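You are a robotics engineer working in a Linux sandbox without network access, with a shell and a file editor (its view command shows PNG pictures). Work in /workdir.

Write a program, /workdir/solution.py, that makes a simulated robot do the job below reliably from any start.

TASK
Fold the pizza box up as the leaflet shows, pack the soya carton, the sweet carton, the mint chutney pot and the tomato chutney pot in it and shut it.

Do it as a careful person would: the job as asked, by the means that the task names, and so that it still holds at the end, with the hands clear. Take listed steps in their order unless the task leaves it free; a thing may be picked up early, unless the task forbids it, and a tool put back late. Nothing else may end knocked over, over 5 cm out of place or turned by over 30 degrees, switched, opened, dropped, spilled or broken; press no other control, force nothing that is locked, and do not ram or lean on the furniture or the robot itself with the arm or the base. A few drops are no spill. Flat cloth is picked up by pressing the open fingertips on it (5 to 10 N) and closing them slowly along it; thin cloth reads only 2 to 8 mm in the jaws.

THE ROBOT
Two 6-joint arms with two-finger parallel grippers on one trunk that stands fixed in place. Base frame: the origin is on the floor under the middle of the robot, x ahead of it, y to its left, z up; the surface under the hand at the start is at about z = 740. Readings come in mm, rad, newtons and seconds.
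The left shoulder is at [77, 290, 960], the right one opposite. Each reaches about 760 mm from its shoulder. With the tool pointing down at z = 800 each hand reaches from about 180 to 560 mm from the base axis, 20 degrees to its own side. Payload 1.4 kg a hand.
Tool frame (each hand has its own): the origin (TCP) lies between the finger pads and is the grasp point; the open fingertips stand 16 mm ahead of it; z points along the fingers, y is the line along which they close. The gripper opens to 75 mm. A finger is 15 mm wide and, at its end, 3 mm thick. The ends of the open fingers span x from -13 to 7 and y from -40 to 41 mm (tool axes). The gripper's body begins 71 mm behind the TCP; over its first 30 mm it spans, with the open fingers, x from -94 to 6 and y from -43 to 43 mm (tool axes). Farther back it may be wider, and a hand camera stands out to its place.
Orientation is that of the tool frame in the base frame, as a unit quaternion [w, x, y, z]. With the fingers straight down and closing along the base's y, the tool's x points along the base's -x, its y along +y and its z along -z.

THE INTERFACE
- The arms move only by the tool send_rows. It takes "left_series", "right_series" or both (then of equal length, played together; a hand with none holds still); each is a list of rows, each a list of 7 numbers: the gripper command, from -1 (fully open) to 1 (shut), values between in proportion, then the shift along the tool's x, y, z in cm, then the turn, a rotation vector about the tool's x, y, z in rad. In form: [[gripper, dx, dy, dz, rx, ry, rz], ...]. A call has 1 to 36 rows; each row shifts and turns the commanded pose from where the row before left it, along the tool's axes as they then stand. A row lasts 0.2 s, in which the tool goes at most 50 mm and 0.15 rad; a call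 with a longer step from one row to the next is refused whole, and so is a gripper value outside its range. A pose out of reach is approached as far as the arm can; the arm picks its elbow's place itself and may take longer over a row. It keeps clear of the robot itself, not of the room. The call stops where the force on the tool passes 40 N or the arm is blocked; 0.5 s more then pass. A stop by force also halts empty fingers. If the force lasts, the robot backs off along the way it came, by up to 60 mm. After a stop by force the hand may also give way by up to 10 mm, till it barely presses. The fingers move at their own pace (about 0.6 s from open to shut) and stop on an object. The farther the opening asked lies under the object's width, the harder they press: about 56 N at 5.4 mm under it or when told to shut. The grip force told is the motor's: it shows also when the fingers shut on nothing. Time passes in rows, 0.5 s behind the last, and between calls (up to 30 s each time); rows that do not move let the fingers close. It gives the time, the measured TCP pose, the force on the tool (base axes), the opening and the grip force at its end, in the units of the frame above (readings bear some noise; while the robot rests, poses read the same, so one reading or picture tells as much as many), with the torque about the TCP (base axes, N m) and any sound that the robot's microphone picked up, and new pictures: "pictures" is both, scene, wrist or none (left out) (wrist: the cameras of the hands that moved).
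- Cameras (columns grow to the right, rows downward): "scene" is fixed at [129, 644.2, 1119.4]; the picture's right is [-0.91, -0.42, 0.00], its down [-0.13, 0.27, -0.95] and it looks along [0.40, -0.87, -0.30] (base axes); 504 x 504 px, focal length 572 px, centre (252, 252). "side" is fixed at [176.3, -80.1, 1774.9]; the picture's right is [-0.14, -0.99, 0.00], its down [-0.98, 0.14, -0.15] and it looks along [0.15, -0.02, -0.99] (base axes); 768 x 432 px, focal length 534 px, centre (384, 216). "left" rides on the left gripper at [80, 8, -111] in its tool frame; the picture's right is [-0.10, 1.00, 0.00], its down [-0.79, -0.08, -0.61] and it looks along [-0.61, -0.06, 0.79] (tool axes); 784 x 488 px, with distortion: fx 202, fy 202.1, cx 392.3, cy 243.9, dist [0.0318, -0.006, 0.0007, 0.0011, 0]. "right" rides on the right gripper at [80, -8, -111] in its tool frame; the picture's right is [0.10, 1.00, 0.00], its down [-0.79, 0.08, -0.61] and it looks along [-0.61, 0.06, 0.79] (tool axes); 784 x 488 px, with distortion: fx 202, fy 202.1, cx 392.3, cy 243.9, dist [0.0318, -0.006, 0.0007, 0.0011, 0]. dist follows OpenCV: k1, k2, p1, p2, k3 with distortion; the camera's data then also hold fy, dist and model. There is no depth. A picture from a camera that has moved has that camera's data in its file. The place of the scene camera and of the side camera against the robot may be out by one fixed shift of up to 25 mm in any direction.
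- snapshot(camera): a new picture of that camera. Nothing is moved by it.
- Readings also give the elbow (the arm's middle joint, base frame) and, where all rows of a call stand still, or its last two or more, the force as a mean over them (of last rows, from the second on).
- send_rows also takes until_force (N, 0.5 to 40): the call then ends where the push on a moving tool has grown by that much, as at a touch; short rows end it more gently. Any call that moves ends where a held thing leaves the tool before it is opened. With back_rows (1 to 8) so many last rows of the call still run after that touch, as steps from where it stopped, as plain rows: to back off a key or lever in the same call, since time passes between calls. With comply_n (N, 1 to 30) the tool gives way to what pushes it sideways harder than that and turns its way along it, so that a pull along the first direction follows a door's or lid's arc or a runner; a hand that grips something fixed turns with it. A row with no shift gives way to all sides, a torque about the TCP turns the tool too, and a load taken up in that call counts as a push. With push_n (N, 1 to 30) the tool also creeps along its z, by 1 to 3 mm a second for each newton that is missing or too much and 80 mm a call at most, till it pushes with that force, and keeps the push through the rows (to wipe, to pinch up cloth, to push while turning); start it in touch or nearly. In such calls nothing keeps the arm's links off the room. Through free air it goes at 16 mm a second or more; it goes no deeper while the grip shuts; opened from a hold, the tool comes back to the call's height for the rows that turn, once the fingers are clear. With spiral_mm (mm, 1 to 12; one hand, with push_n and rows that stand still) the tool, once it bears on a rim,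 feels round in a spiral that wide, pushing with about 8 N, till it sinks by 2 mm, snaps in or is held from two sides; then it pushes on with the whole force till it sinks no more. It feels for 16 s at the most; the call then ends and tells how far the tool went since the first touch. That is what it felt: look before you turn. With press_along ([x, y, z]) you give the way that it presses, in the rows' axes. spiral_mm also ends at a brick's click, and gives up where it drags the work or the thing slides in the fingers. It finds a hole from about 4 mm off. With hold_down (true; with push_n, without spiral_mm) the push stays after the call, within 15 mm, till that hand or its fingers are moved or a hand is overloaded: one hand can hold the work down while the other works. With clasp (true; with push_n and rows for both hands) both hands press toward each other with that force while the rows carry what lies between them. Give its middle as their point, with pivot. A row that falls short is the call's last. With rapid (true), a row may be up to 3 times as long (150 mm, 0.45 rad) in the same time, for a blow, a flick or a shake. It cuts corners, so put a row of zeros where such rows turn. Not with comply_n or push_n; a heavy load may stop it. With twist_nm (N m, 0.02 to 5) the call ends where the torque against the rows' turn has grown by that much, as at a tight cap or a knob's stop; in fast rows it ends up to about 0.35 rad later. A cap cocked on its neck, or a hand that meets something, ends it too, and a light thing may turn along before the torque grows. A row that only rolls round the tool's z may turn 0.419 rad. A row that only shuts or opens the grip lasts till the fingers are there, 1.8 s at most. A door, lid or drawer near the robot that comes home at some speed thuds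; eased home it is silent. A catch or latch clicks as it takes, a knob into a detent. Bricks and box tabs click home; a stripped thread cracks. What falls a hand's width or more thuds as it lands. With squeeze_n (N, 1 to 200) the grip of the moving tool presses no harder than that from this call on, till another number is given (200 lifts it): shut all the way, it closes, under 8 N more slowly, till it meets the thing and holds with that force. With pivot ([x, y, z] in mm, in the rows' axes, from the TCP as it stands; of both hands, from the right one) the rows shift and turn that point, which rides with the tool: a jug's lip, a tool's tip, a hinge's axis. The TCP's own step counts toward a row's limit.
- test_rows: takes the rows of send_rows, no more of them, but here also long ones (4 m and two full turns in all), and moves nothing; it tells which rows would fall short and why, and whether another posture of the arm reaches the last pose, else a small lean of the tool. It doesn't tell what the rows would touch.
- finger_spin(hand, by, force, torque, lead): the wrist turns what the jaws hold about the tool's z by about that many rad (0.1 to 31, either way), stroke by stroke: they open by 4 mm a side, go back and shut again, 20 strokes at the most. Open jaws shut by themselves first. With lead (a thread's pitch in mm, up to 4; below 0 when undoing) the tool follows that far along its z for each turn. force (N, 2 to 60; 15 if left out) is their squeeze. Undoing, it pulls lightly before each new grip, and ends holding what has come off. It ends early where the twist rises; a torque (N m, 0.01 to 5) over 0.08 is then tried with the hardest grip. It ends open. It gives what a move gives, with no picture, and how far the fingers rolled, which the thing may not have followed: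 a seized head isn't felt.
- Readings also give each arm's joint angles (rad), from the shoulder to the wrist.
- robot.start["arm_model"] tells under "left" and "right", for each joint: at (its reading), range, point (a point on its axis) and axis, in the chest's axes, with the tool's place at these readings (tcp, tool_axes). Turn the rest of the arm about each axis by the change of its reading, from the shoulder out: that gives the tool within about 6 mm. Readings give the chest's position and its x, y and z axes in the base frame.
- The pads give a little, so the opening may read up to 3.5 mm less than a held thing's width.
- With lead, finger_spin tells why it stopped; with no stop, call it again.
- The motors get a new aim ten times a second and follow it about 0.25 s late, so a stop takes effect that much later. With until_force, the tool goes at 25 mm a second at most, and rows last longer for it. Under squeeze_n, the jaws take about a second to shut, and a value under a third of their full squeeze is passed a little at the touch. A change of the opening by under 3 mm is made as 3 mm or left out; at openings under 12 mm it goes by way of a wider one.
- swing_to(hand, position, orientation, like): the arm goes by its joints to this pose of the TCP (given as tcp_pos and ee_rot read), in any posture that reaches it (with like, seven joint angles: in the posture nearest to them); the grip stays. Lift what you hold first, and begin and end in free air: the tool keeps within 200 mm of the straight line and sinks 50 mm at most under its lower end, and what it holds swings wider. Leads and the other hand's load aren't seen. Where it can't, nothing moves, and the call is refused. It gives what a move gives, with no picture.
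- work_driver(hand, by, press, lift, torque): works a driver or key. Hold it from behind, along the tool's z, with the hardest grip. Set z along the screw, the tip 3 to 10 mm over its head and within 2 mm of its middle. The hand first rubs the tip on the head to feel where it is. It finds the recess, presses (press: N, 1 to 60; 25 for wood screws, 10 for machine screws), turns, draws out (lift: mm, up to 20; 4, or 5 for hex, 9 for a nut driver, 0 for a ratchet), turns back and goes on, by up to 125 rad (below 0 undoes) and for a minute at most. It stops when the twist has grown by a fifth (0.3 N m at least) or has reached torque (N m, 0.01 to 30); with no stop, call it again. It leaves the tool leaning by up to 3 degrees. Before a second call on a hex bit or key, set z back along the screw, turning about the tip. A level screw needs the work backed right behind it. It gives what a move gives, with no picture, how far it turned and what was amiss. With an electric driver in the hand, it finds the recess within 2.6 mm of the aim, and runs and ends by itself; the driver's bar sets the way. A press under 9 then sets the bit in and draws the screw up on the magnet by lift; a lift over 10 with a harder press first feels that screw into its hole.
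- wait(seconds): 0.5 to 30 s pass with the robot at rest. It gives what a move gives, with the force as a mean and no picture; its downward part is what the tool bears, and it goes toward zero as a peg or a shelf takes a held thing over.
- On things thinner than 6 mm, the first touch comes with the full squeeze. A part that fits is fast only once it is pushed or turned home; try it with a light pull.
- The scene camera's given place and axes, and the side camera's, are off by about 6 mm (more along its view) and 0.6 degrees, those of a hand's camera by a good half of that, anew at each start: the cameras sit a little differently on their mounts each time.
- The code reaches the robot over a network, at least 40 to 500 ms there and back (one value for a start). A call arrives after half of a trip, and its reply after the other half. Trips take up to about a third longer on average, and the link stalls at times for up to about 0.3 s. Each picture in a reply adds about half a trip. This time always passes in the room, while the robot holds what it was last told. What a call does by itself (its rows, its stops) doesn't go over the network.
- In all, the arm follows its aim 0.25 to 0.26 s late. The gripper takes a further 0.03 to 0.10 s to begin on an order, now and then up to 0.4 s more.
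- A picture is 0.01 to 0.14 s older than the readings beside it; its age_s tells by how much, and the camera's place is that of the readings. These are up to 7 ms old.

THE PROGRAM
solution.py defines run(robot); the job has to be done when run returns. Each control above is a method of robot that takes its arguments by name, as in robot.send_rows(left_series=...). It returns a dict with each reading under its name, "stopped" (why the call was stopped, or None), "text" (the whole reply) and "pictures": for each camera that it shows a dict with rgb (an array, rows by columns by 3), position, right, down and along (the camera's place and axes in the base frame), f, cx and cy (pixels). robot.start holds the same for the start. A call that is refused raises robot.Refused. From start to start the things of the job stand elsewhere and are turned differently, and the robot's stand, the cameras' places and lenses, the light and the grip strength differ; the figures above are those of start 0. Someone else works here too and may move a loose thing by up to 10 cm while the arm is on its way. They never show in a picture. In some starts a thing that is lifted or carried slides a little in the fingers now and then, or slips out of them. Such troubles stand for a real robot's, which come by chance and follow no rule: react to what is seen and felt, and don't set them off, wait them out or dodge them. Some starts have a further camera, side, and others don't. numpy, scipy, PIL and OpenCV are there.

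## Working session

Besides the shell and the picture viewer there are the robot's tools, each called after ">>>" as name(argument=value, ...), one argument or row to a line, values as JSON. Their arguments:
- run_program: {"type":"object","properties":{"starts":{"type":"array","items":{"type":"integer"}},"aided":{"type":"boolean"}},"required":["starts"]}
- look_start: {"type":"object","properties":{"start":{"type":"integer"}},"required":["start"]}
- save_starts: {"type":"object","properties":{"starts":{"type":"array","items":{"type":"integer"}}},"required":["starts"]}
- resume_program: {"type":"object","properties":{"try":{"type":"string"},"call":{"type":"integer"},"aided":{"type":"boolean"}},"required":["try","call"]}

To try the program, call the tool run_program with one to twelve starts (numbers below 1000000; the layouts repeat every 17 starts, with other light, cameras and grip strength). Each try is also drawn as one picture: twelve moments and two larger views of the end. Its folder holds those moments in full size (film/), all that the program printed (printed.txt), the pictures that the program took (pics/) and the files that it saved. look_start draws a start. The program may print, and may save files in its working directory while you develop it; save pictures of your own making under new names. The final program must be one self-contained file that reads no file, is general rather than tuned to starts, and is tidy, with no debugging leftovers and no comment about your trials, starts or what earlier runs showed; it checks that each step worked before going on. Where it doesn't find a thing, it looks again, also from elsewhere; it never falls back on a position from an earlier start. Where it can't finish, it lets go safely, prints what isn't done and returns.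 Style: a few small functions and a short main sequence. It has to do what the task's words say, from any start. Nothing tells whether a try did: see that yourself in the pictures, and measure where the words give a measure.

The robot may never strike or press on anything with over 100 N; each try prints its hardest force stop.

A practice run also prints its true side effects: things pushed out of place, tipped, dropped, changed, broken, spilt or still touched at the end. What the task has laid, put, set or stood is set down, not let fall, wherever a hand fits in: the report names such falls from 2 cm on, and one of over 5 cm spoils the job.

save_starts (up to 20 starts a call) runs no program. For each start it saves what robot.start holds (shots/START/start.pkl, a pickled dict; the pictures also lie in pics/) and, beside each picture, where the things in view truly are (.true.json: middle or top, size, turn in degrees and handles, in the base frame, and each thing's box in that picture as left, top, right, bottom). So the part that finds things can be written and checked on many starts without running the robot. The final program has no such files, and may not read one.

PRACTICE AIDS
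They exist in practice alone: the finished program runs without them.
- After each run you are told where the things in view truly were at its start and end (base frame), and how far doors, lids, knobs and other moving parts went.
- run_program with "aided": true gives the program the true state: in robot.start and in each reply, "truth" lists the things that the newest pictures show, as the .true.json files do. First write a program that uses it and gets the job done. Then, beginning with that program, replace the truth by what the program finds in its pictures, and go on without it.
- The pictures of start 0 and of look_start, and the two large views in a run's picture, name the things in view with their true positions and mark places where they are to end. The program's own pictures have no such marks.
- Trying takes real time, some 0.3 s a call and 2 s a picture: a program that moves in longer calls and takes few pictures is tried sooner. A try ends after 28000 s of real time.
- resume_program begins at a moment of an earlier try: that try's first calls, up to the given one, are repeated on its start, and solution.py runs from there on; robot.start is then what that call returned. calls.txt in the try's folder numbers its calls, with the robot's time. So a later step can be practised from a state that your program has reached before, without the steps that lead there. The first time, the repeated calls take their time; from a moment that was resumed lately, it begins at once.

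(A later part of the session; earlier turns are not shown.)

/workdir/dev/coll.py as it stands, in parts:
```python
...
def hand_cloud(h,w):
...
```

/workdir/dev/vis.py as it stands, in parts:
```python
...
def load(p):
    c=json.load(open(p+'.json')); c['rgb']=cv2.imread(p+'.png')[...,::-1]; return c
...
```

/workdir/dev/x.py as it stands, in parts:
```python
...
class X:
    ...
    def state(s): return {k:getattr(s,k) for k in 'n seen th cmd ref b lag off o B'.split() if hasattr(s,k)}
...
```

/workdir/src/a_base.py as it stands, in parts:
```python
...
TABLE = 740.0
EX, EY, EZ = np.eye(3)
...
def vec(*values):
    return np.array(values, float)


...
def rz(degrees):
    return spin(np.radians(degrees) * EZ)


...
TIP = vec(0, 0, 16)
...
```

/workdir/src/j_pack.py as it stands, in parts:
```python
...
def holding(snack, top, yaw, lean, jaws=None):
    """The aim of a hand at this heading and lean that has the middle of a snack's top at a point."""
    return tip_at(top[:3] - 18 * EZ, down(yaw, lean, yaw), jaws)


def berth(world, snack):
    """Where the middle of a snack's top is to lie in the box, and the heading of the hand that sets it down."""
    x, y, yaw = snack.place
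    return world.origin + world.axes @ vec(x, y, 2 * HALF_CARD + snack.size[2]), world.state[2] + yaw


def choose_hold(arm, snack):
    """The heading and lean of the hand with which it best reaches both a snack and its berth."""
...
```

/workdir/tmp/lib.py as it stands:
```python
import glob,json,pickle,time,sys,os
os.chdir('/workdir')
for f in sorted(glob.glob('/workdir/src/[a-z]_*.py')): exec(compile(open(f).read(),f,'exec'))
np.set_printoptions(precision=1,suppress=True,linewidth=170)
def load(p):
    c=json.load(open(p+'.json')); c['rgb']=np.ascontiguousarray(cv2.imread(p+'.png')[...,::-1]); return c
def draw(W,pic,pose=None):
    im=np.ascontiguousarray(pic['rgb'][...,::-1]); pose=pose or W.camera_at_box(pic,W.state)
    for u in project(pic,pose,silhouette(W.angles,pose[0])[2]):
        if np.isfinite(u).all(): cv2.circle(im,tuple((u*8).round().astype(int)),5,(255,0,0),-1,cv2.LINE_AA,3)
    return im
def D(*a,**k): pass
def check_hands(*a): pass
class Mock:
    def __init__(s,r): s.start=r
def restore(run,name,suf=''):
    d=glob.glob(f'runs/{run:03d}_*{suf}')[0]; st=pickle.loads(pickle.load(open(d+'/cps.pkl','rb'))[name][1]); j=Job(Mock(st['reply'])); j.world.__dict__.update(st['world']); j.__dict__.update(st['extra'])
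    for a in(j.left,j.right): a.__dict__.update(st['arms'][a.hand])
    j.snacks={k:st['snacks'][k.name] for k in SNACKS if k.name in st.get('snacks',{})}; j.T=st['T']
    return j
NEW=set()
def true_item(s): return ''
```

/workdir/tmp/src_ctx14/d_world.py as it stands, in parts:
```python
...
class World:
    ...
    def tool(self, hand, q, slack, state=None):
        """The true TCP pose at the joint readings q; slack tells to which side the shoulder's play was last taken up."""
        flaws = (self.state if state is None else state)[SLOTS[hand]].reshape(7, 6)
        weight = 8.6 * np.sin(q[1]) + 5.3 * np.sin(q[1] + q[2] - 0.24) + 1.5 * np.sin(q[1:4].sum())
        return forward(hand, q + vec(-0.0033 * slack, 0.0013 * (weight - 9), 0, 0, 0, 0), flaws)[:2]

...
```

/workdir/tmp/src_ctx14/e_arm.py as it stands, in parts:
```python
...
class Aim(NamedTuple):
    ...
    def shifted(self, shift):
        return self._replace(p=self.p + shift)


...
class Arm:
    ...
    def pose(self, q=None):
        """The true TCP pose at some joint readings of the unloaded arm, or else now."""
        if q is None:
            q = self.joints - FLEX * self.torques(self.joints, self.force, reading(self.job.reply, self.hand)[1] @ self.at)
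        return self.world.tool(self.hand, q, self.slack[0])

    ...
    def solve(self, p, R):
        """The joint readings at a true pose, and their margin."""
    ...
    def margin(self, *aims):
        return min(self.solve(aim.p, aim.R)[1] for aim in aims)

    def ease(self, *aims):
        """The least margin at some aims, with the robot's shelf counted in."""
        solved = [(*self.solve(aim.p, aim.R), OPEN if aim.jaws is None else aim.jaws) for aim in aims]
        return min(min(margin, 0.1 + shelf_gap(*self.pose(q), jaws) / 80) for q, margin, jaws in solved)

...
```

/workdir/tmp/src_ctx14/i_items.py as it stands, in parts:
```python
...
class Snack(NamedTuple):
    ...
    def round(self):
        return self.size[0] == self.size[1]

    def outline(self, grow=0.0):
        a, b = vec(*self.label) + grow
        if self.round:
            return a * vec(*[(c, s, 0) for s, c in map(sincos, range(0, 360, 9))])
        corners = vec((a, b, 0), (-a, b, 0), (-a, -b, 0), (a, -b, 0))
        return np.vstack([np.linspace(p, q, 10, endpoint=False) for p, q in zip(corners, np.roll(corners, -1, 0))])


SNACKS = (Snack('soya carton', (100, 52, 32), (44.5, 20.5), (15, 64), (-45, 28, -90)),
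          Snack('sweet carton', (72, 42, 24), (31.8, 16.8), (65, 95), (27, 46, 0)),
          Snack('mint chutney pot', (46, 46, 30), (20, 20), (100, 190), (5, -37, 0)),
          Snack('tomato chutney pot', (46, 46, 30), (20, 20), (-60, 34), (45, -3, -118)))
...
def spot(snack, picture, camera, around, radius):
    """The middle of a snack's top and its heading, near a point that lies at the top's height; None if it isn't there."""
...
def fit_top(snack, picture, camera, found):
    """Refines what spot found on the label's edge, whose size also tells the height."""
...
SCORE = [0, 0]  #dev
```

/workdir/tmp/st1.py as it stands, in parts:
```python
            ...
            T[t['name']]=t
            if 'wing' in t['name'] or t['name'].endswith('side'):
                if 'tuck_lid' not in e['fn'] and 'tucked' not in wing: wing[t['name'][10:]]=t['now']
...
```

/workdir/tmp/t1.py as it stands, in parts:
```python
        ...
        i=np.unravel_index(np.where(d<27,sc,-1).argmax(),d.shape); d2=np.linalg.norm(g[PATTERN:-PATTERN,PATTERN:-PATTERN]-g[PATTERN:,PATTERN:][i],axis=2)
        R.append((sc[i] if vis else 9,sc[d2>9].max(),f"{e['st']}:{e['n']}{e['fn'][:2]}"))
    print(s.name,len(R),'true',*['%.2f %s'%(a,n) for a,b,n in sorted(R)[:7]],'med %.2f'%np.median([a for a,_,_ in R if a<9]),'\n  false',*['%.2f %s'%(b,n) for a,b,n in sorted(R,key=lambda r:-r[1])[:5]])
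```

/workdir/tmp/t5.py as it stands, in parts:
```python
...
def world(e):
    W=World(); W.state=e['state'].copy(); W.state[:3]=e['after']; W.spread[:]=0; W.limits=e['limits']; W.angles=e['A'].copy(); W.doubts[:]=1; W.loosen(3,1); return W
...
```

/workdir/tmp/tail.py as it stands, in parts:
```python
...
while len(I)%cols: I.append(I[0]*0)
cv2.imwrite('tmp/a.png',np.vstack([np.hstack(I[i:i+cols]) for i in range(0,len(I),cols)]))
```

```bash
cd /workdir && sed -i "s/if 'wing' in t\['name'\] or t\['name'\].endswith('side'):/if 'now' in t and ('wing' in t['name'] or t['name'].endswith('side')):/" tmp/st1.py && python3 tmp/st1.py
```

```text
096_start19  so   5, -2,  0 sw  11,  4,  0 mi   8,  0,  0 to   4, -1,  0 | w+ 86.0 w- 86.3 s+ 89.2 s- 89.7 
096_start23  so   4, -5,  0 sw  13, -1,  0 mi   6, -0,  0 to   3, -2,  0 | w+ 86.2 w- 87.0 s+ 89.2 s- 89.2 
096_start27  so   6, -4,  0 sw  11,  0,  0 mi   6, -4,  0 to   3, -2,  0 | w+ 86.6 w- 86.6 s+ 89.1 s- 89.2 
096_start28  so   5, -6,  0 sw  13, -2,  0 mi   7,  0,  0 to   4, -0,  0 | w+ 85.9 w- 85.9 s+ 89.2 s- 89.4 
096_start29  so   5, -1, -1 sw  11,  2, -1 mi   5,  1,  0 to  -0, -2,  0 | w+ 86.4 w- 86.3 s+ 89.1 s- 89.1 
096_start30  so   6, -7,  0 sw  18, -0,  0 mi   7,  2,  0 to   3, -4,  0 | w+ 86.7 w- 86.9 s+ 88.9 s- 89.2 
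096_start32  so   1, -3,  0 sw  16,  1, -1 mi   3,  2,  0 to   4, -1,  0 | w+ 85.7 w- 86.4 s+ 89.2 s- 89.2 
096_start33  so   5, -6,  0 sw  12, -1,  0 mi  11, -1,  0 to   2, -3,  0 | w+ 85.5 w- 87.4 s+ 89.2 s- 90.0 
099_start17  so   5, -5,  1 sw   5,  0,  1 mi   7, -0,  0 to   4, -0,  0 | w+ 86.0 w- 86.8 s+ 89.2 s- 89.2 
099_start21  so  12, -1,  0 sw   9,  1,  0 mi   1,  1,  0 to   3,  0,  0 | w+ 86.2 w- 86.7 s+ 89.1 s- 89.1 
099_start22  so   2, -2,  0 sw   6,  0,  0 mi   5,  1,  0 to  -1, -3,  0 | w+ 85.6 w- 86.5 s+ 89.1 s- 89.2 
099_start24  so   2, -3,  0 sw   0,  0, -1 | w+ 67.0 w- 86.8 s+ 89.1 s- 90.7 
111_start34  so   2, -5,  0 sw   7, -0,  1 mi   0, -1,  0 to  -2, -6,  0 | w+ 85.9 w- 86.9 s+ 89.1 s- 89.2 
111_start35  so   3,  0,  0 sw   9, -2,  0 mi   2,  1,  0 to   1, -4,  0 | w+ 85.6 w- 87.1 s+ 89.2 s- 89.2 
111_start36  so   6, -4,  0 | w+ 85.6 w- 86.7 s+ 89.7 s- 89.7 
111_start37  so   4, -4,  1 sw  10,  1,  0 mi   2, -2,  0 to   4,  1,  0 | w+ 85.7 w- 87.0 s+ 89.1 s- 89.2 
111_start39  so   2, -3,  1 sw   6,  1,  0 mi   4, -1,  0 to  -1, -5,  0 | w+ 85.2 w- 86.8 s+ 89.1 s- 89.5 
111_start40  so   3, -6,  0 sw  10, -1, -1 mi   3, -2,  0 to  -2, -6,  0 | w+ 86.1 w- 86.5 s+ 88.8 s- 89.1 
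111_start41  so   3, -5,  2 sw   5,  1,  0 mi   5, -0,  0 to  -2, -5,  0 | w+ 86.0 w- 86.8 s+ 89.1 s- 89.1 
111_start44  so   1, -3,  0 sw   6,  3,  0 mi  -2,  2,  0 to  -0, -7,  0 | w+ 85.9 w- 86.7 s+ 89.2 s- 89.2 
111_start45  so   3, -8,  1 sw   7, -0,  1 mi   5,  4,  0 to   1, -4,  0 | w+ 85.6 w- 86.8 s+ 89.3 s- 89.9 
111_start46  so   2, -4,  1 sw   4,  0,  0 mi -15, -2,  0 to   1, -0,  0 | w+ 86.5 w- 86.9 s+ 89.2 s- 91.4 JAM
111_start47  so   5, -3,  0 sw   7,  2,  0 mi   6,  0,  0 to  -0, -2,  0 | w+ 86.1 w- 87.2 s+ 89.1 s- 89.4 
soya carton [ 3.9 -4.3  0. ] [2.3 2.  0.6]
sweet carton [8.6 0.4 0. ] [4.1 1.4 0.6]
mint chutney pot [4.9 0.  0. ] [5.  1.6 0. ]
tomato chutney pot [ 1.1 -2.4  0. ] [2.1 2.2 0. ]
```

```bash
cd /workdir && ALL=1 ./lg 111 46 611 648 l side- 2>&1 | cut -c1-200; python3 - <<'E'
import pickle,numpy as np
L=pickle.load(open('/workdir/runs/111_start46/log.pkl','rb'))
for e in L:
    if 612<=e['n']<=633: print(e['n'],np.round(e['r']['left_joint angles'],3),np.round(e['cmd']['left'][0][0],1),np.round(e['r']['left_tcp_pos'],1),round(e['cmd']['left'][3],1))
E
```

```text
611 work_j -192,-329,14 L 17,0 w44 g8 F -2,1,-2 B 368,-99,181,0 90
612 pick -198,-329,77 L 18,0 w44 g9 F 0,0,2 B 368,-99,181,0 90
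613 pictur 6,-34,80 L 18,0 w44 g8 F 3,-3,1 B 368,-99,181,0 90
614 lower 12,-42,71 L 18,1 w44 g8 F 2,-1,0 B 368,-99,181,0 90
615 settle 7,-30,83 L 18,-1 w44 g8 F 3,-2,1 B 368,-99,181,0 90
616 settle 9,-34,78 L 18,-1 w44 g8 F 3,-4,1 B 368,-99,181,0 90
617 settle 11,-38,71 L 18,0 w44 g8 F -1,2,-1 B 368,-99,181,0 90
618 settle 13,-39,68 L 17,0 w44 g9 F -2,0,1 B 368,-99,181,0 90
619 lower 9,-37,54 L 18,0 w44 g9 F 0,0,0 B 368,-99,181,0 90
620 settle 10,-39,49 L 18,0 w44 g8 F -1,2,0 B 368,-99,181,0 90
621 settle 12,-37,49 L 18,0 w44 g8 F 1,0,0 B 368,-99,181,0 90
622 settle 11,-39,49 L 18,1 w44 g9 F -4,2,1 B 368,-99,181,0 90
623 settle 8,-37,50 L 18,0 w44 g9 F -2,2,0 B 368,-99,181,0 90
624 lower 6,-34,40 L 19,0 w44 g8 F 0,-1,-4 B 368,-99,181,0 90
625 settle 11,-35,35 L 18,0 w44 g8 F -1,-1,-2 B 368,-99,181,0 90
626 settle 12,-35,35 L 18,0 w44 g8 F -3,2,-2 B 368,-99,181,0 90
627 settle 12,-35,33 L 18,0 w44 g8 F -5,4,-4 B 368,-99,181,0 90
628 settle 9,-38,33 L 18,0 w44 g8 F -2,2,-1 B 368,-99,181,0 90
629 lower 10,-40,12 L 18,0 w44 g7 F -4,3,-4 B 368,-99,181,0 90
630 settle 6,-38,16 L 18,0 w44 g7 F -2,3,1 B 368,-99,181,0 90
631 settle 10,-37,15 L 18,0 w44 g7 F 3,-5,1 B 368,-99,181,0 90
632 work_j 10,-37,14 L 18,0 w53 g0 F 3,-1,1 B 368,-99,181,0 90
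633 releas 12,-39,74 L 18,0 w53 g0 F -1,2,1 B 368,-99,181,0 90
634 pictur -1,-66,172 L 6,-27 w75 g0 F 3,-2,-1 B 368,-99,181,0 90
635 pictur -45,26,65 L -3,-30 w75 g0 F 0,0,-1 B 368,-99,181,0 90
636 pick -45,27,52 L -2,-30 w72 g0 F 2,-1,-8 B 368,-99,181,0 89
637 settle -45,27,51 L -2,-30 w72 g0 F -6,7,-7 B 368,-99,181,0 89
638 settle -45,27,52 L -2,-30 w72 g0 F -2,2,-5 B 368,-99,181,0 89
639 settle -46,28,52 L -2,-30 w72 g0 F -5,6,-3 B 369,-100,181,0 89
640 settle -46,28,52 L -2,-30 w72 g0 F 1,1,-8 B 369,-100,181,0 89
641 pick -46,30,48 L 2,-34 w72 g0 F -4,4,-11 B 384,-110,178,0 89
642 settle -44,30,47 L 2,-34 w72 g0 F -3,3,-11 B 385,-110,178,0 89
643 settle -44,29,47 L 2,-34 w72 g0 F 0,1,-13 B 385,-111,178,0 89
644 settle -44,29,47 L 2,-34 w72 g0 F -2,3,-12 B 385,-111,178,0 89
645 settle -44,29,47 L 2,-34 w72 g0 F 1,-1,-12 B 385,-111,178,0 89
646 work_j -47,22,35 L 1,-34 w0 g1 F 1,0,-8 B 380,-111,178,0 91
647 withdr -53,23,36 L 1,-36 w25 g0 F 2,-1,-7 B 380,-111,178,0 91
648 withdr -32,-24,71 L -2,-32 w25 g0 F 2,-3,1 B 380,-111,178,0 91
612 [0.119 0.869 0.    1.159 0.792 1.567 0.112] [564.3 234.8 846.3] [558.  235.1 834. ] -0.5
613 [0.89  0.773 0.    1.306 0.853 1.761 0.874] [353.2 -66.5 845.3] [354.8 -67.  837.7] 1.0
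614 [0.895 0.771 0.    1.344 0.848 1.775 0.887] [347.4 -60.8 831.9] [348.5 -59.3 828.9] 1.0
615 [0.895 0.764 0.    1.311 0.843 1.765 0.881] [355.4 -75.7 850.5] [354.1 -70.  840.4] 1.0
616 [0.897 0.761 0.    1.333 0.834 1.768 0.881] [352.2 -67.9 841.2] [351.8 -66.4 836.1] 1.0
617 [0.897 0.768 0.    1.351 0.824 1.772 0.881] [347.8 -61.8 820.1] [349.7 -62.9 828.9] 1.0
618 [0.89  0.775 0.    1.351 0.827 1.765 0.88 ] [351.2 -57.9 822.5] [350.  -60.6 826. ] -1.0
619 [0.887 0.799 0.    1.367 0.775 1.766 0.881] [354.2 -60.1 804. ] [354.2 -62.1 811.5] -0.8
620 [0.892 0.799 0.    1.388 0.756 1.766 0.881] [348.6 -63.8 801.2] [350.9 -62.3 806.7] 1.0
621 [0.899 0.799 0.    1.388 0.756 1.772 0.881] [347.9 -64.6 805.3] [349.2 -64.1 807.1] 1.0
622 [0.888 0.799 0.    1.386 0.763 1.77  0.88 ] [355.9 -59.  805.9] [351.8 -59.9 807. ] -1.0
623 [0.887 0.805 0.    1.375 0.759 1.772 0.881] [360.1 -64.  807.3] [355.6 -62.1 808.1] -1.0
624 [0.887 0.82  0.    1.391 0.714 1.772 0.881] [355.3 -60.7 786.9] [357.  -64.5 797.7] -0.9
625 [0.899 0.82  0.    1.41  0.702 1.768 0.881] [346.3 -62.3 780.1] [349.9 -65.8 792.8] 1.0
626 [0.894 0.824 0.    1.408 0.705 1.766 0.881] [352.8 -59.2 782.7] [351.5 -64.  792.5] -1.0
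627 [0.892 0.827 0.    1.407 0.705 1.765 0.881] [355.2 -56.7 781. ] [350.9 -63.7 790.6] -1.0
628 [0.883 0.827 0.    1.407 0.705 1.763 0.881] [357.4 -55.  781.2] [354.3 -61.1 790.8] -1.0
629 [0.885 0.864 0.    1.428 0.656 1.77  0.883] [353.6 -53.1 757.6] [353.4 -59.5 770.3] -0.9
630 [0.89  0.862 0.    1.417 0.658 1.775 0.88 ] [359.5 -71.  784.2] [354.9 -63.1 774. ] 1.0
631 [0.897 0.859 0.    1.426 0.653 1.772 0.881] [349.8 -68.6 778.5] [351.  -64.5 772.8] 1.0
632 [0.897 0.86  0.    1.429 0.651 1.773 0.881] [349.8 -68.6 778.5] [350.4 -63.6 772. ] 1.0
633 [0.897 0.763 0.    1.349 0.836 1.77  0.881] [349.9 -66.3 841.4] [349.  -61.7 831.6] 1.0
```

```bash
cd /workdir && cat tmp/lay.py; cat dev/coll.py; sed -n '34,$p' src/i_items.py; grep -n -A8 '^def down' src/a_base.py; grep -n '^TIP' src/*.py; cat tmp/set4.py tmp/t3.py
```

```text
exec(open('/workdir/tmp/geo.py').read())
def truth(s):
    o={}
    for f in glob.glob(f'shots/{s}/pics/*.true.json'):
        T=json.load(open(f)); T=T if isinstance(T,list) else T['things']
        for t in T: o[t['name']]=t
    o.setdefault('snack board',dict(centre=[round(v) for v in (vec(*o['sweet carton']['centre'])+o['mint chutney pot']['centre'])/2],size=[130,300],yaw=o['soya carton']['yaw'],fake=1))
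    return o
def rect(t):
    a,b=t['size'][0]/2,t['size'][1]/2; P=edge_samples(vec((a,b),(-a,b),(-a,-b),(a,-b)),3)[0]
    return (P@rz(t['yaw']).T)[:,:2]+t['centre'][:2]
ITEMS=['soya carton','sweet carton','mint chutney pot','tomato chutney pot']
if __name__=='__main__':
  for s in range(17):
    T=truth(s); B=rect(T['snack board']); I=np.vstack([rect(T[n]) for n in ITEMS if n in T]); b=T['pizza box']; s0=vec(*b['centre'][:2],b['yaw']%360)
    g=vec(385,-190,184); d=[cKDTree(B).query((EDGE_POINT@rz(p[2]).T)[:,:2]+p[:2])[0].min() for p in np.linspace(s0,g,12)]
    m=lambda P:P[(P[:,0]>250)&(P[:,0]<500),1].min()
    print(s,'' if 'fake' in T['snack board'] else 'B',s0,T['snack board']['centre'][:2],T['snack board']['yaw'],'board ymin %.0f items %.0f  gap start %.0f min %.0f end %.0f'%(m(B),m(I),d[0],min(d),d[-1]),[n for n in T if 'pizza' not in n and n not in ITEMS+['snack board']], [tuple(int(v) for v in T[n]['centre'][:2]) for n in (ITEMS[1],ITEMS[2])])
from scipy.spatial import cKDTree
def hand_cloud(h,w):
    P=[]
    for H in np.arange(0,81,5.):
        x0=-5-H if H<=53 else max(-99,-58-(H-53)*2.3); t=3+min(H,62)*.31
        for x in np.linspace(x0,7,int((7-x0)/6)+2):
            tt=3+(t-3)*np.clip((x-x0)/25+H/100,0,1)
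            for s in(1,-1): P+=[(x,s*w/2,16-H),(x,s*(w/2+tt),16-H)]
    for x in np.linspace(-94,6,13):
        for y in np.linspace(-45,45,12): P+=[(x,y,-71),(x,y,-101)]
    for z in np.arange(-100,-215,-8):
        for a in np.arange(0,6.28,.3): r=30 if z>-140 else 40; P.append((-44+r*np.cos(a),r*np.sin(a),z))
    for x in np.arange(-10,80,6): P.append((x,8*SIDE[h],-122))
    for d in np.random.default_rng(0).normal(size=(40,3)): P.append([88,8*SIDE[h],-118]+15*d/np.linalg.norm(d))
    return np.array(P)
CLOUD={}
def cloud(h,p,R,g):
    w=round(37.5*(1-g)/15)*15
    if (h,w) not in CLOUD: CLOUD[h,w]=hand_cloud(h,w)
    return p+CLOUD[h,w]@R.T

def colour_share(colours, hues, pale=0.25):
    """How fully, from 0 to 1, colours are of a hue; what is paler than `pale` doesn't count."""
    red, green, blue = np.moveaxis(np.log(colours + 4), -1, 0)
    chroma = red - green - 0.05 + 1j * (green - blue - 0.08)
    hue = np.degrees(np.angle(chroma))
    return (((hue - hues[0]) % 360 < hues[1] - hues[0]) * np.clip((np.abs(chroma) / pale - 1) / 2, 0, 1)).astype(np.float32)


def band(snack, yaw, inner, outer, part=range(40)):
    """A pattern that takes the mean between two outlines of a snack's top, along some or all of their points."""
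    edges = [snack.outline(grow).take(part, 0, mode='wrap') for grow in (outer, inner)]
    pattern = np.zeros((2 * PATTERN + 1,) * 2, np.float32)
    for value, edge in zip((1, 0), edges if len(part) == 40 else [np.vstack([edges[0], edges[1][::-1]])]):
        cv2.fillPoly(pattern, [np.round(((edge @ rz(-yaw))[:, :2] / GRAIN + PATTERN) * 16).astype(np.int32)], value, shift=4)
    return pattern / pattern.sum()


def mean_over(values, pattern):
    return cv2.matchTemplate(values, pattern, cv2.TM_CCORR)


def pot_likeness(snack, colours):
    """How much each place of a view from above looks like a pot; its lid may glare, so that the thin white rim counts most."""
    ridge = cv2.morphologyEx(np.log(colours.min(2) + 10), cv2.MORPH_TOPHAT, cv2.getStructuringElement(cv2.MORPH_ELLIPSE, (7, 7)))
    rim = mean_over(np.clip(ridge / 0.2, 0, 1), band(snack, 0, 0, 2.5) - band(snack, 0, -5, -2.5))
    yield 0, rim * np.clip(1.5 * mean_over(colour_share(colours, snack.hues, 0.08), band(snack, 0, -20, -1)), 0, 1)


def carton_likeness(snack, colours):
    """For each heading, how much each place of a view from above looks like a carton; the label's two faintest edges count."""
    light, share, pale = np.log(colours.min(2) + 10), colour_share(colours, snack.hues, 0.15), 1 - colour_share(colours, (0, 360), 0.3)
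    for yaw in range(0, 180, 6):
        edges = np.sort([mean_over(light, band(snack, yaw, -4, -1.5, side) - band(snack, yaw, 1.5, 3.5, side))
                         for side in (range(first, first + 11) for first in range(0, 40, 10))], 0)
        yield yaw, (np.tanh(edges[:2] / 0.4).mean(0) * np.tanh(2 * mean_over(share, band(snack, yaw, -0.3, 3)))
                    * mean_over(pale, band(snack, yaw, -13, -3)))


def spot(snack, picture, camera, around, radius):
    """The middle of a snack's top and its heading, near a point that lies at the top's height; None if it isn't there."""
    likeness = pot_likeness if snack.round else carton_likeness
    grid, best = table_grid(-radius - 60, radius + 60, -radius - 60, radius + 60, GRAIN, 0) + around, (0,)
    for yaw, scores in likeness(snack, colours_at(picture, project(picture, camera, grid))):
        _, score, _, (column, row) = cv2.minMaxLoc(scores)
        best = max(best, (score, *grid[row + PATTERN, column + PATTERN], yaw))
    SCORE[0] = best[0]  #dev
    return vec(*best[1:]) if best[0] > 0.46 else None


def fit_top(snack, picture, camera, found):
    """Refines what spot found on the label's edge, whose size also tells the height."""
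    def cost(change):
        middle = found[:3] + vec(*change[:2], 0) + change[2] * (found[:3] - camera[0]) / (found[2] - camera[0][2])
        rings = vec(snack.outline(1.6), snack.outline(-1.6)) @ rz(-found[3] - change[3]) + middle
        outside, inside = colours_at(picture, project(picture, camera, rings))[..., 2].mean(1)
        return (inside - outside if snack.round else outside - inside), vec(*middle, found[3] + change[3])

    simplex = np.vstack([np.zeros(4), np.diag([1.0, 1.0, 4.0, 2.0])])
    return cost(minimize(lambda change: cost(change)[0], np.zeros(4), method='Nelder-Mead',
                         options=dict(initial_simplex=simplex, xatol=0.05, fatol=0.02)).x)[1]


SCORE = [0, 0]  #dev
66:def down(yaw, lean=0.0, toward=0.0):
67-    """The tool pointing down with its x at the heading yaw, its top then leant toward a heading."""
68-    return rz(toward) @ ry(lean) @ rz(yaw - toward) @ np.diag([1.0, -1.0, -1.0])
69-
70-
71-# ---------------------------------------------------------------- kinematics
72-
73-SIDE = {'left': 1.0, 'right': -1.0}
74-LIMITS = np.array([[-2.58, 3.02], [-1.53, 2.05], [0.30, 3.05], [-1.535, 1.535], [0.04, 3.10], [-2.059, 2.059]])
src/a_base.py:76:TIP = vec(0, 0, 16)
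exec(open('/workdir/tmp/lib.py').read())
S=[]
for f in sorted(glob.glob('runs/*/snk.pkl')):
    S+=[dict(e,run=int(f[5:8]),st=int(f.split('/')[1][9:])) for e in pickle.load(open(f,'rb'))]
for n in sorted(map(int,os.listdir('shots'))):
    st=pickle.load(open(f'shots/{n}/start.pkl','rb')); T={}
    for f in glob.glob(f'shots/{n}/pics/*.true.json'):
        t=json.load(open(f)); t=t if isinstance(t,list) else next(v for v in t.values() if isinstance(v,list)); T.update({a['name']:a for a in t})
    if not all(s.name in T for s in SNACKS): continue
    p=labelled(st['pictures']['left'],'left',st)
    S.append(dict(run=0,st=n,n=0,fn='start',pic={**{k:v for k,v in p.items() if k!='rgb'},'jpg':cv2.imencode('.png',p['rgb'])[1]},cam=World().camera(p),T=[T[s.name] for s in SNACKS]))
pickle.dump(S,open('tmp/snkA.pkl','wb')); print(len(S))
exec(open('/workdir/tmp/lib.py').read())
if os.path.exists('tmp/try.py'): exec(open('tmp/try.py').read())
S=pickle.load(open('tmp/snk%s.pkl'%os.environ.get('SET','A'),'rb'))
for k in map(int,sys.argv[1:]):
    s=SNACKS[k]; R=[]
    for e in S:
        t=e['T'][k]; c=vec(*t['centre'][:2],t['foot_top_z'][1]-3); pic=dict(e['pic'],rgb=cv2.imdecode(e['pic']['jpg'],1))
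        if t['tilt']>10 or np.linalg.norm(e['cam'][0]-c)>490: continue
        u=project(pic,e['cam'],s.outline(3)@rz(-t['yaw'])+c)
        if not np.isfinite(u).all() or (u<8).any() or (u>(776,480)).any() or np.mean((u[:,1]>235)&(abs(u[:,0]-392)<160))>.15: continue
        g=table_grid(-200,200,-200,200,GRAIN,0)+c; col=colours_at(pic,project(pic,e['cam'],g)); P=g[PATTERN:-PATTERN,PATTERN:-PATTERN]; near=np.linalg.norm(P-c,axis=2)<27
        tr=fa=0
        for yaw,m in (pot_likeness if s.round else carton_likeness)(s,col):
            ok=near&(s.round or abs(wrap(2*(yaw-t['yaw'])))<44)
            tr=max(tr,m[ok].max(initial=0)); fa=max(fa,m[np.linalg.norm(P-c,axis=2)>60].max())
        R.append((tr,fa,e['run'],e['st'],e['n'],e['fn'],np.linalg.norm(e['cam'][0]-c)))
    print(s.name,len(R)); print(' weakest true',' '.join('%.2f/%.2f(%d:%d:%d %s %.0f)'%r for r in sorted(r for r in R )[:9])); print(' strongest false',' '.join('%.2f/%.2f(%d:%d:%d %s %.0f)'%r for r in sorted(R,key=lambda r:-r[1])[:5])); print(' true pct',np.percentile([r[0] for r in R],[10,25,50,75])*100,'wrong',sum(r[1]>r[0] and r[1]>.15 for r in R))
```

```bash
cd /workdir && cat > tmp/held.py <<'E'
exec(open('/workdir/tmp/lib.py').read())
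H=[]
for f in sorted(glob.glob('runs/*/snk.pkl')):
    if int(f[5:8])<90: continue
    for e in pickle.load(open(f,'rb')):
        if e['fn'].startswith('put'):
            k=int(np.argmax([t['centre'][2] for t in e['T']])); H.append(dict(e,k=k,run=int(f[5:8]),st=int(f.split('/')[1][9:])))
pickle.dump(H,open('tmp/held.pkl','wb')); print(len(H))
I=[]
for e in [e for e in H if e['k']>1][-24:]:
    im=cv2.imdecode(e['pic']['jpg'],1)[150:330,282:502,::-1].copy(); cv2.putText(im,f"{e['st']}:{e['n']}",(4,16),0,.55,(0,255,255),1); I.append(im)
cv2.imwrite('tmp/a.png',np.vstack([np.hstack(I[i:i+6]) for i in range(0,24,6)]))
E
python3 tmp/held.py
```

```text
75
```

View /workdir/tmp/a.png

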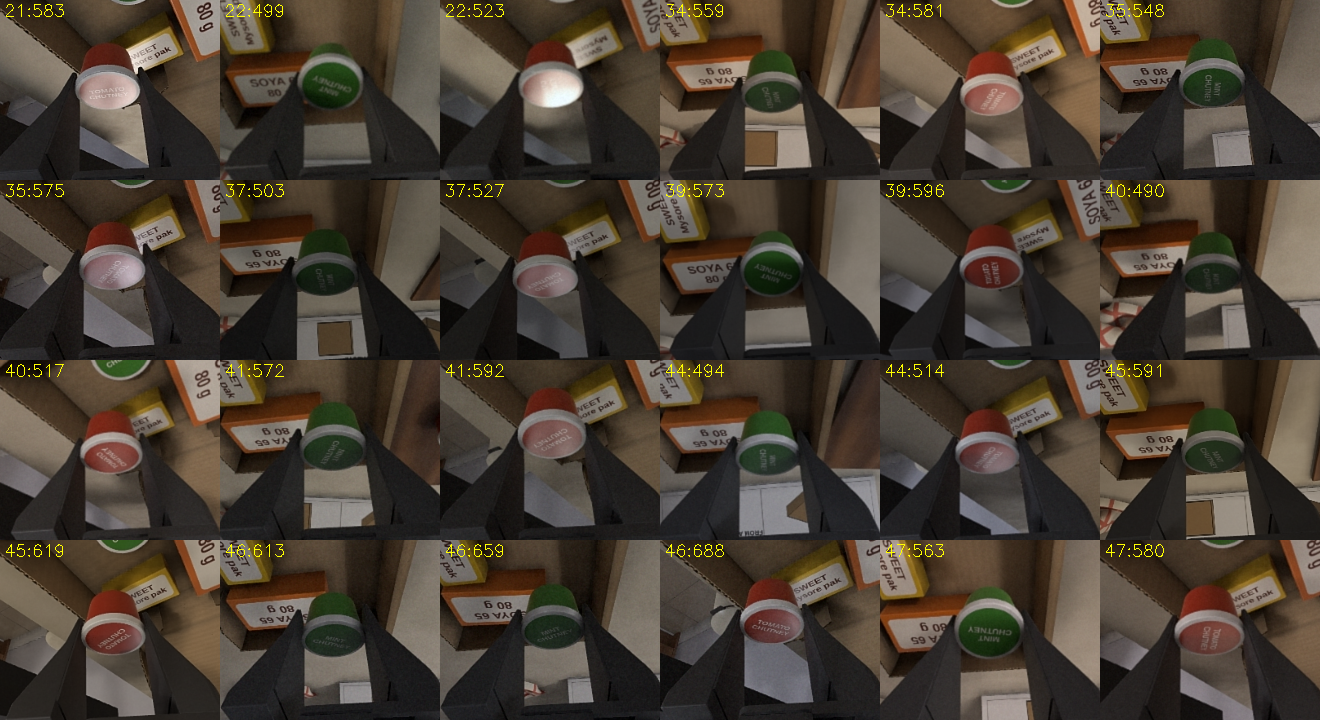

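```bash
cd /workdir && cat > tmp/a.py <<'E'
exec(open('/workdir/tmp/lib.py').read())
j=restore(111,'s7','start38'); a=j.left; s=SNACKS[0]; j.snacks[s]=vec(313,225,777,3); print(j.world.state[:3])
top=j.snacks[s]; goal,gy=berth(j.world,s)
for lean in range(-18,39,4):
    o='%3d'%lean
    for t,y in((top,3),(top,183),(goal,gy),(goal,gy+180)):
        aim=holding(s,t,y,lean); o+='  | %5.2f %5.2f %5.2f'%(a.margin(aim),a.margin(aim.shifted(65*EZ)),a.ease(aim))
    print(o)
print(choose_hold(a,s)); print(a.solve(*holding(s,top,183,18)[:2]),a.solve(*holding(s,top,3,18)[:2]))
j=restore(111,'s7','start36'); a=j.left; s=SNACKS[1]; top=j.snacks[s]=vec(506,307,771,99); yaw,lean=choose_hold(a,s); print(yaw,lean)
A=holding(s,top,yaw,lean).shifted(58*EZ); B=holding(s,*berth(j.world,s),lean).shifted(64*EZ)
C=(s.outline(4)@rz(-top[3])+top[:3]-s.size[2]*EZ+58*EZ-A.p)@A.R
q0,q1=a.solve(*A[:2])[0],a.solve(*B[:2])[0]
for t in np.linspace(0,1,11):
    p,R=a.pose(q0+t*(q1-q0)); print(p,(p+C@R.T)[:,2].min()-TABLE)
E
python3 tmp/a.py; cat > tmp/b.py <<'E'
exec(open('/workdir/tmp/lib.py').read().replace("open(f).read()","open(f).read().replace('best[0] > 0.46','best[0] > 0.01')"))
for e in pickle.load(open('tmp/held.pkl','rb')):
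    s=SNACKS[e['k']]; t=e['T'][e['k']]; pic=dict(e['pic'],rgb=cv2.imdecode(e['pic']['jpg'],1))
    if e['run']<99: continue
    j=restore(e['run'],'end','start%d'%e['st']); p,R=j.world.tool('left',pic['joints'],pic['slack']); held=p+R@TIP+18*EZ
    f=spot(s,pic,e['cam'],held,25); sc=SCORE[0]; g=fit_top(s,pic,e['cam'],f)
    if e['k']:
        t0=e['T'][0]; c0=vec(*t0['centre'][:2],t0['foot_top_z'][1]); ref=j.snacks[SNACKS[0]][:3]-vec(*j.T['soya carton']['centre'][:2],775)
        print(e['st'],s.name[:4],'%.2f'%sc,'spot',(f[:3]-held)@R,'fit',(g[:3]-held)@R,'true',(vec(*t['centre'][:2],t['foot_top_z'][1])+ref-held)@R)
E
python3 tmp/b.py | sort -k2,2 -k1,1n
```

```text
[ 362.  -105.3  184. ]
-18  | -0.60 -0.60 -0.60  |  0.71  0.50  0.71  | -0.81 -0.85 -0.81  | -0.36 -0.36 -0.36
-14  | -0.62 -0.62 -0.62  |  0.80  0.58  0.80  | -0.71 -0.76 -0.71  | -0.36 -0.36 -0.36
-10  | -0.64 -0.64 -0.64  |  0.88  0.65  0.88  | -0.62 -0.67 -0.62  | -0.37 -0.37 -0.37
 -6  | -0.67 -0.67 -0.67  |  0.96  0.72  0.96  | -0.52 -0.58 -0.52  | -0.38 -0.38 -0.38
 -2  | -0.69 -0.69 -0.69  |  0.92  0.80  0.92  | -0.43 -0.49 -0.43  | -0.39 -0.39 -0.39
  2  | -0.71 -0.71 -0.71  |  0.84  0.87  0.84  | -0.33 -0.40 -0.33  | -0.41 -0.41 -0.41
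  6  | -0.73 -0.73 -0.73  |  0.77  0.87  0.18  | -0.23 -0.30 -0.23  | -0.43 -0.42 -0.43
 10  | -0.76 -0.76 -0.76  |  0.70  0.80  0.09  | -0.13 -0.21 -0.13  | -0.44 -0.44 -0.44
 14  | -0.78 -0.78 -0.78  |  0.62  0.73  0.01  | -0.06 -0.11 -0.06  | -0.46 -0.46 -0.46
 18  | -0.80 -0.80 -0.80  |  0.55  0.67 -0.06  |  0.06 -0.06  0.06  | -0.48 -0.48 -0.48
 22  | -0.82 -0.82 -0.82  |  0.48  0.60 -0.12  |  0.15  0.08  0.15  | -0.51 -0.51 -0.51
 26  | -0.84 -0.84 -0.84  |  0.41  0.53 -0.18  |  0.25  0.17  0.25  | -0.54 -0.60 -0.54
 30  | -0.86 -0.86 -0.86  |  0.34  0.46 -0.23  |  0.34  0.27  0.34  | -0.64 -0.69 -0.64
 34  | -0.88 -0.88 -0.88  |  0.28  0.40 -0.26  |  0.43  0.36  0.43  | -0.73 -0.78 -0.73
 38  | -0.90 -0.90 -0.90  |  0.21  0.33 -0.29  |  0.52  0.46  0.52  | -0.83 -0.87 -0.83
(np.float64(183.0), 18)
(array([0.3, 0.2, 2.5, 0.1, 1.7, 0.3]), np.float64(0.5509457348663398)) (array([ 0.3,  0.4,  2.2,  0.7,  1.5, -2.9]), np.float64(-0.7996280899994743))
99.0 22
[505.  312.9 825.8] 65.0116258101724
[504.2 272.3 825.7] 60.59889845008183
[500.1 229.2 826.3] 57.865307635421345
[492.4 183.9 827.3] 56.59450515172466
[481.1 136.8 828.1] 56.50845818817925
[465.9  88.4 828.6] 57.20047037613767
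[446.8  39.5 828.5] 56.814748248191904
[423.7  -9.3 828. ] 57.316034525184705
[396.8 -57.4 827.5] 59.00479624131356
[ 366.1 -104.   827.2] 62.15936730658268
[ 331.6 -148.4  827.8] 66.99692285207641
17 mint 0.71 spot [ 0.9  0.6 -0.3] fit [-0.3 -0.2  0.3] true [ 3.6 -6.1  0.5]
21 mint 0.65 spot [ 1.  -0.9 -0.3] fit [ 0.  -0.6 -1.2] true [-1.6 -4.2  3.3]
22 mint 0.85 spot [ 2.6 -0.8 -0.1] fit [ 0.6 -0.6  3.6] true [ 2.5 -3.6  2. ]
17 swee 0.58 spot [ 3.6  0.8 -1.7] fit [1.2 0.  0.7] true [ 4.4 -5.9  1.4]
21 swee 0.81 spot [ 0.9  0.6 -0.3] fit [ 1.7 -0.4  0.5] true [13.2 -3.   0.1]
21 swee 0.85 spot [ 1.  -0.9 -0.3] fit [ 0.5 -1.1  1.8] true [19.7 -3.2 -0.4]
22 swee 0.64 spot [ 5.2 -0.5 -2.1] fit [ 2.  -0.4  1.2] true [ 3.8 -3.6  1. ]
24 swee 0.33 spot [-16.8   0.4   8. ] fit [-9.2  2.7 -3.8] true [-10.4  27.5 -11.2]
24 swee 0.35 spot [-14.6   2.2   7. ] fit [ -5.1   3.5 -10.3] true [-11.7  26.2 -10. ]
17 toma 0.25 spot [ 2.5  1.  -0.8] fit [-2.8 -0.6  7.7] true [-3.4  2.3  4.7]
21 toma 0.09 spot [25.6 -3.4 -8.5] fit [23.7 -3.  -5.6] true [0.6 2.8 4.1]
22 toma 0.05 spot [25.6 -3.2 -8.5] fit [21.3 -3.5  7.2] true [2.5 2.4 2.3]Traceback (most recent call last):
  File "/workdir/tmp/b.py", line 6, in <module>
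    f=spot(s,pic,e['cam'],held,25); sc=SCORE[0]; g=fit_top(s,pic,e['cam'],f)
                                                   ~~~~~~~^^^^^^^^^^^^^^^^^^
  File "/workdir/src/i_items.py", line 93, in fit_top
    return cost(minimize(lambda change: cost(change)[0], np.zeros(4), method='Nelder-Mead',
                ~~~~~~~~^^^^^^^^^^^^^^^^^^^^^^^^^^^^^^^^^^^^^^^^^^^^^^^^^^^^^^^^^^^^^^^^^^^
                         options=dict(initial_simplex=simplex, xatol=0.05, fatol=0.02)).x)[1]
                         ^^^^^^^^^^^^^^^^^^^^^^^^^^^^^^^^^^^^^^^^^^^^^^^^^^^^^^^^^^^^^^
    res = _minimize_neldermead(fun, x0, args, callback, bounds=bounds,
                               **options)
    fsim[k] = func(sim[k])
              ~~~~^^^^^^^^
    fx = function(np.copy(x), *(wrapper_args + args))
  File "/workdir/src/i_items.py", line 93, in <lambda>
    return cost(minimize(lambda change: cost(change)[0], np.zeros(4), method='Nelder-Mead',
                                        ~~~~^^^^^^^^
  File "/workdir/src/i_items.py", line 87, in cost
    middle = found[:3] + vec(*change[:2], 0) + change[2] * (found[:3] - camera[0]) / (found[2] - camera[0][2])
             ~~~~~^^^^
TypeError: 'NoneType' object is not subscriptable
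```

```bash
cd /workdir && cat > tmp/a.py <<'E'
exec(open('/workdir/tmp/lib.py').read())
J=[restore(111,'s7','start%d'%s) for s in(34,35,36,37,38,39,40,41,44,45,46,47)]
print([j.world.state[:3].round() for j in J])
s=SNACKS[0]
for hd in(0,-45,-90):
  print('heading',hd,' least lean with margin>0.03 in all starts; columns x')
  for y in(-40,-10,20,50):
    o='y%4d '%y
    for x in(-45,-15,15,45):
        k=s._replace(place=(x,y,hd))
        ok=[l for l in range(-6,44,4) if min(j.left.margin(*(holding(k,*berth(j.world,k),l).shifted(h*EZ) for h in(0,64))) for j in J)>.03]
        o+=' %3s'%(ok[0] if ok else '-')
    print(o)
for n in range(17):
    T={}
    for f in glob.glob(f'shots/{n}/pics/*.true.json'):
        t=json.load(open(f)); t=t if isinstance(t,list) else next(v for v in t.values() if isinstance(v,list)); T.update({a['name']:a for a in t})
    o='%2d'%n
    for k in SNACKS:
        if k.name not in T: o+=' | ?'; continue
        t=T[k.name]; top=vec(*t['centre'][:2],t['foot_top_z'][1]); a=J[4].left
        ok=[l for l in range(-6,36,4) if max(a.ease(*(holding(k,top-10*EX,yw,l).shifted(h*EZ) for h in(0,65))) for yw in (np.arange(0,360,30) if k.round else t['yaw']+vec(0,180)))>.03]
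        o+=' | %3.0f,%3.0f,%3.0f %s..%s'%(*top[:2],t['yaw']%180,ok[0] if ok else '-',ok[-1] if ok else '-')
    print(o)
E
python3 tmp/a.py
```

```text
[array([ 363., -105.,  185.]), array([ 365., -102.,  182.]), array([ 364., -102.,  181.]), array([ 364., -102.,  185.]), array([ 362., -105.,  184.]), array([ 363., -102.,  183.]), array([ 366., -105.,  184.]), array([ 365., -101.,  185.]), array([ 362., -102.,  185.]), array([ 369., -101.,  182.]), array([363., -99., 181.]), array([357., -99., 182.])]
heading 0  least lean with margin>0.03 in all starts; columns x
y -40    6  -2  -6  -6
y -10   14  10   2  -6
y  20   26  18  10   6
y  50   34  30  22  18
heading -45  least lean with margin>0.03 in all starts; columns x
y -40   10   6  -2  -2
y -10   14  10   6   2
y  20   18  14  10  10
y  50   26  22  18  14
heading -90  least lean with margin>0.03 in all starts; columns x
y -40    6   2  -2  -6
y -10   14  10   6   2
y  20   22  14  10  10
y  50   26  22  18  14
 0 | 414,111, 96 -6..34 | 493,119, 96 -6..34 | 262, 96, 96 -6..34 | 337,103, 96 -6..34
 1 | 434,197, 86 -6..34 | 513,191, 86 -6..34 | 281,206, 86 -6..34 | 356,202, 86 -6..34
 2 | 419,304,100 -6..34 | 497,318,100 -6..34 | 268,277,100 -6..34 | 342,290,100 -6..34
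 3 | 458,156, 92 -6..34 | 537,159, 92 -6..34 | 305,152, 92 -6..34 | 380,154, 92 -6..34
 4 | 332,220,  2 -6..18 | 329,299,  2 -6..14 | 339, 67,  2 -6..34 | 336,142,  2 -6..34
 5 | 404,201, 62 -6..34 | 474,165, 62 -6..34 | 269,272, 62 -6..34 | 335,238, 62 -6..34
 6 | 421,239, 92 -6..34 | 500,241, 92 -6..34 | 268,234, 92 -6..34 | 343,236, 92 -6..34
 7 | 484, 93, 95 -6..34 | 563,100, 95 -6..34 | 332, 79, 95 -6..34 | 406, 85, 95 -6..34
 8 | 509,363,162 -6..34 | 534,438,162 2..34 | 461,218,161 -6..34 | 484,289,162 -6..34
 9 | 467,-66, 37 -..- | 515,-129, 37 -..- | 374, 56, 37 -6..34 | 420, -4, 37 -6..34
10 | 418, 85, 86 -6..34 | 497, 80, 86 -6..34 | 266, 95, 86 -6..34 | 341, 90, 86 -6..34
11 | 472,148,105 -6..34 | 548,168,105 -6..34 | 324,108,105 -6..34 | 397,128,105 -6..34
12 | 425,301, 63 -6..34 | 355,337, 63 -6..34 | 561,231, 63 -6..34 | 495,265, 63 -6..34
13 | 381,186, 79 -6..34 | 459,171, 79 -6..34 | 231,216, 79 -6..2 | 305,201, 79 -6..34
14 | 456,227, 72 -6..34 | 531,202, 72 -6..34 | 310,275, 72 -6..34 | 382,252, 72 -6..34
15 | 466,235, 94 -6..34 | 545,240, 94 -6..34 | 314,224, 94 -6..34 | 389,229, 94 -6..34
16 | 413,296,156 -6..34 | 381,224,156 -6..34 | 476,436,156 -6..34 | 445,367,156 -6..34
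```

```bash
cd /workdir && cat > tmp/berth.py <<'E'
exec(open('/workdir/tmp/lib.py').read()); exec(open('dev/coll.py').read())
from scipy.optimize import differential_evolution
CL=[hand_cloud('left',s.size[1]+8) for s in SNACKS]; CL=[c[c[:,2]>-50] for c in CL]
def sd(s,pl,P):
    Q=(P[:,:2]-pl[:2])@rz(pl[2])[:2,:2]
    if s.round: return np.hypot(*Q.T)-23
    d=np.abs(Q)-vec(*s.size[:2])/2; return np.hypot(*np.maximum(d,0).T)+np.minimum(d.max(1),0)
def terms(PL,front=-72):
    T={}
    for i,(s,pl) in enumerate(zip(SNACKS,PL)):
        O=(s.outline(3) if s.round else s.outline(0)*vec(*(vec(*s.size[:2])/2/s.label),0))@rz(-pl[2])+vec(*pl[:2],0)
        T[s.name[:2]+' x']=81-np.abs(O[:,0]).max(); T[s.name[:2]+' front']=O[:,1].min()-front; T[s.name[:2]+' back']=88-O[:,1].max()
        F=np.vstack([(lambda a:a.p+CL[i]@a.R.T)(holding(s,vec(*pl[:2],3+s.size[2]),pl[2],l)) for l in(10,26)]); F=F[F[:,2]<53]
        T[s.name[:2]+' f wall']=min(85-np.abs(F[:,0]).max(),F[:,1].min()+83.3)+3
        T[s.name[:2]+' f ear']=(86.7+np.maximum(0,85-np.abs(F[:,0]))*.1-F[:,1]).min()+3
        for k in range(i):
            T[s.name[:2]+'-'+SNACKS[k].name[:2]]=sd(SNACKS[k],PL[k],O).min()+s.round*2
            T[s.name[:2]+' f-'+SNACKS[k].name[:2]]=sd(SNACKS[k],PL[k],F[F[:,2]<SNACKS[k].size[2]+6]).min()+2
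    return T
def show(PL): T=terms(PL); print([tuple(int(round(v)) for v in p) for p in PL],' '.join('%s:%.0f'%(k,v) for k,v in sorted(T.items(),key=lambda kv:kv[1])[:12]),flush=True)
if __name__=='__main__':
    show([vec(*s.place) for s in SNACKS]); show([vec(*s.place)+b for s,b in zip(SNACKS,((3.5,-4,0),(7,0,0),(3,0,0),(0,-4,0)))])
    from multiprocessing import Pool
    def opt(a):
        h0,h1,seed=a; mk=lambda v:[vec(v[0],v[1],h0),vec(v[2],v[3],h1),v[4:7],v[7:10]]
        f=lambda v:np.log(np.exp(-np.array(list(terms(mk(v)).values()))/1.5).sum())
        r=differential_evolution(f,[(-60,60),(-50,65)]*2+[(-60,60),(-50,65),(-130,20)]*2,popsize=7,maxiter=90,seed=seed,polish=True); return r.fun,mk(r.x)
    for f,PL in sorted(Pool(4).map(opt,[(a,b,s) for a in(0,-90) for b in(0,-90) for s in range(3)]),key=lambda r:r[0]): print('%.1f'%(-1.5*f),end=' '); show(PL)
E
nproc; time python3 tmp/berth.py
```

```text
2
[(-45, 28, -90), (27, 46, 0), (5, -37, 0), (45, -3, -118)] so f wall:-2 to f wall:0 sw f ear:3 to f-sw:4 mi f wall:5 to-sw:7 mi-so:8 to-mi:9 mi f-so:9 so x:10 so back:10 sw-so:10
[(-42, 24, -90), (34, 46, 0), (8, -37, 0), (45, -7, -118)] to f wall:0 so f wall:1 sw f ear:2 to-mi:4 mi-so:5 mi f wall:5 to f-mi:7 to f-sw:8 mi f-so:8 sw x:11 to-sw:11 mi front:12
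3.5 [(-34, 33, -90), (36, 36, 0), (44, -32, 5), (-25, -44, -85)] so back:5 to-so:5 to front:5 so f wall:8 sw-so:9 sw x:9 mi f-sw:12 sw f ear:12 mi f wall:12 to f-so:13 to f wall:13 to f-mi:14
3.5 [(34, 33, -90), (-36, 29, 0), (-36, -28, -85), (30, -44, -94)] so back:5 to front:5 to-so:5 so f wall:8 sw x:9 sw-so:9 to f-so:10 mi f wall:11 to f-mi:11 mi f-so:12 to f wall:13 mi-sw:15
3.3 [(35, 33, -90), (-36, 44, -90), (-45, -36, 5), (28, -44, -94)] to front:5 to-so:5 so back:5 so f wall:8 sw f-so:8 sw f wall:8 mi f-sw:8 sw back:8 mi f wall:9 to f-so:12 mi front:13 mi x:13
3.1 [(35, -17, -90), (-37, 36, -90), (30, 59, -96), (-37, -35, -85)] so front:5 mi-so:5 mi back:6 mi f ear:7 sw f wall:8 so f wall:8 mi f-so:8 sw f-so:9 to f-so:9 to f wall:9 mi f-sw:10 to front:14
1.9 [(-21, 43, 0), (35, -29, 0), (-37, -28, -12), (-37, -28, -12)] to-mi:2 to f-mi:6 sw x:10 so f ear:10 so x:10 mi f wall:10 to f wall:10 to f-so:11 mi f-so:11 sw f-so:12 sw f wall:13 to-sw:15
1.8 [(-19, 44, 0), (-20, -27, -90), (43, -27, 4), (43, -27, -6)] to-mi:2 to f-mi:6 sw-so:9 so f ear:9 sw front:9 so x:12 mi f-so:13 to f wall:13 to f-so:13 to x:15 mi x:15 mi f wall:16
1.8 [(-8, 39, 0), (36, -30, -90), (-35, -34, -83), (-35, -34, -87)] to-mi:2 to f-mi:6 sw front:6 sw-so:7 sw f wall:9 to f wall:10 mi f wall:11 so f ear:12 mi f-sw:14 to f-sw:15 mi front:15 to front:15
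1.7 [(-35, -10, -90), (36, -28, -90), (33, 46, -121), (33, 46, -83)] to-mi:2 to f-mi:6 so f wall:7 sw front:8 to f wall:8 sw f wall:8 mi f-sw:8 to f-so:8 mi f ear:8 sw f-so:9 so front:12 mi f wall:12
1.7 [(4, 39, 0), (38, -33, 0), (-40, -34, -85), (-40, -34, 5)] to-mi:2 to f-mi:6 mi f-sw:6 mi f wall:7 sw x:7 sw f wall:10 to f wall:10 to f-so:11 so f ear:11 sw f-so:11 to front:15 mi front:15
1.5 [(-8, 44, 0), (40, -24, 0), (-38, -28, -45), (-38, -28, -85)] to-mi:2 sw x:5 to f-mi:6 to f-sw:6 mi f wall:6 so f ear:7 mi f-sw:7 to f wall:8 sw f-so:9 mi f-so:14 so back:18 sw f wall:18
1.4 [(-26, -37, 0), (-38, 35, -90), (11, 51, -11), (42, 7, -95)] so f wall:4 mi f ear:4 to f-mi:4 to f-so:4 to-so:5 to f wall:5 so x:5 sw f wall:7 mi-sw:7 so front:9 sw-so:10 to-mi:10
-2.7 [(27, 39, -90), (40, -44, 0), (-27, -35, 9), (-42, 19, -84)] sw f wall:-1 sw f-so:-1 so back:-1 to f wall:5 sw x:5 to f-so:5 sw front:7 mi f wall:9 mi-sw:10 sw-so:12 to-mi:12 mi f-sw:13
real	0m57.545s
user	1m53.778s
sys	0m0.091s
```

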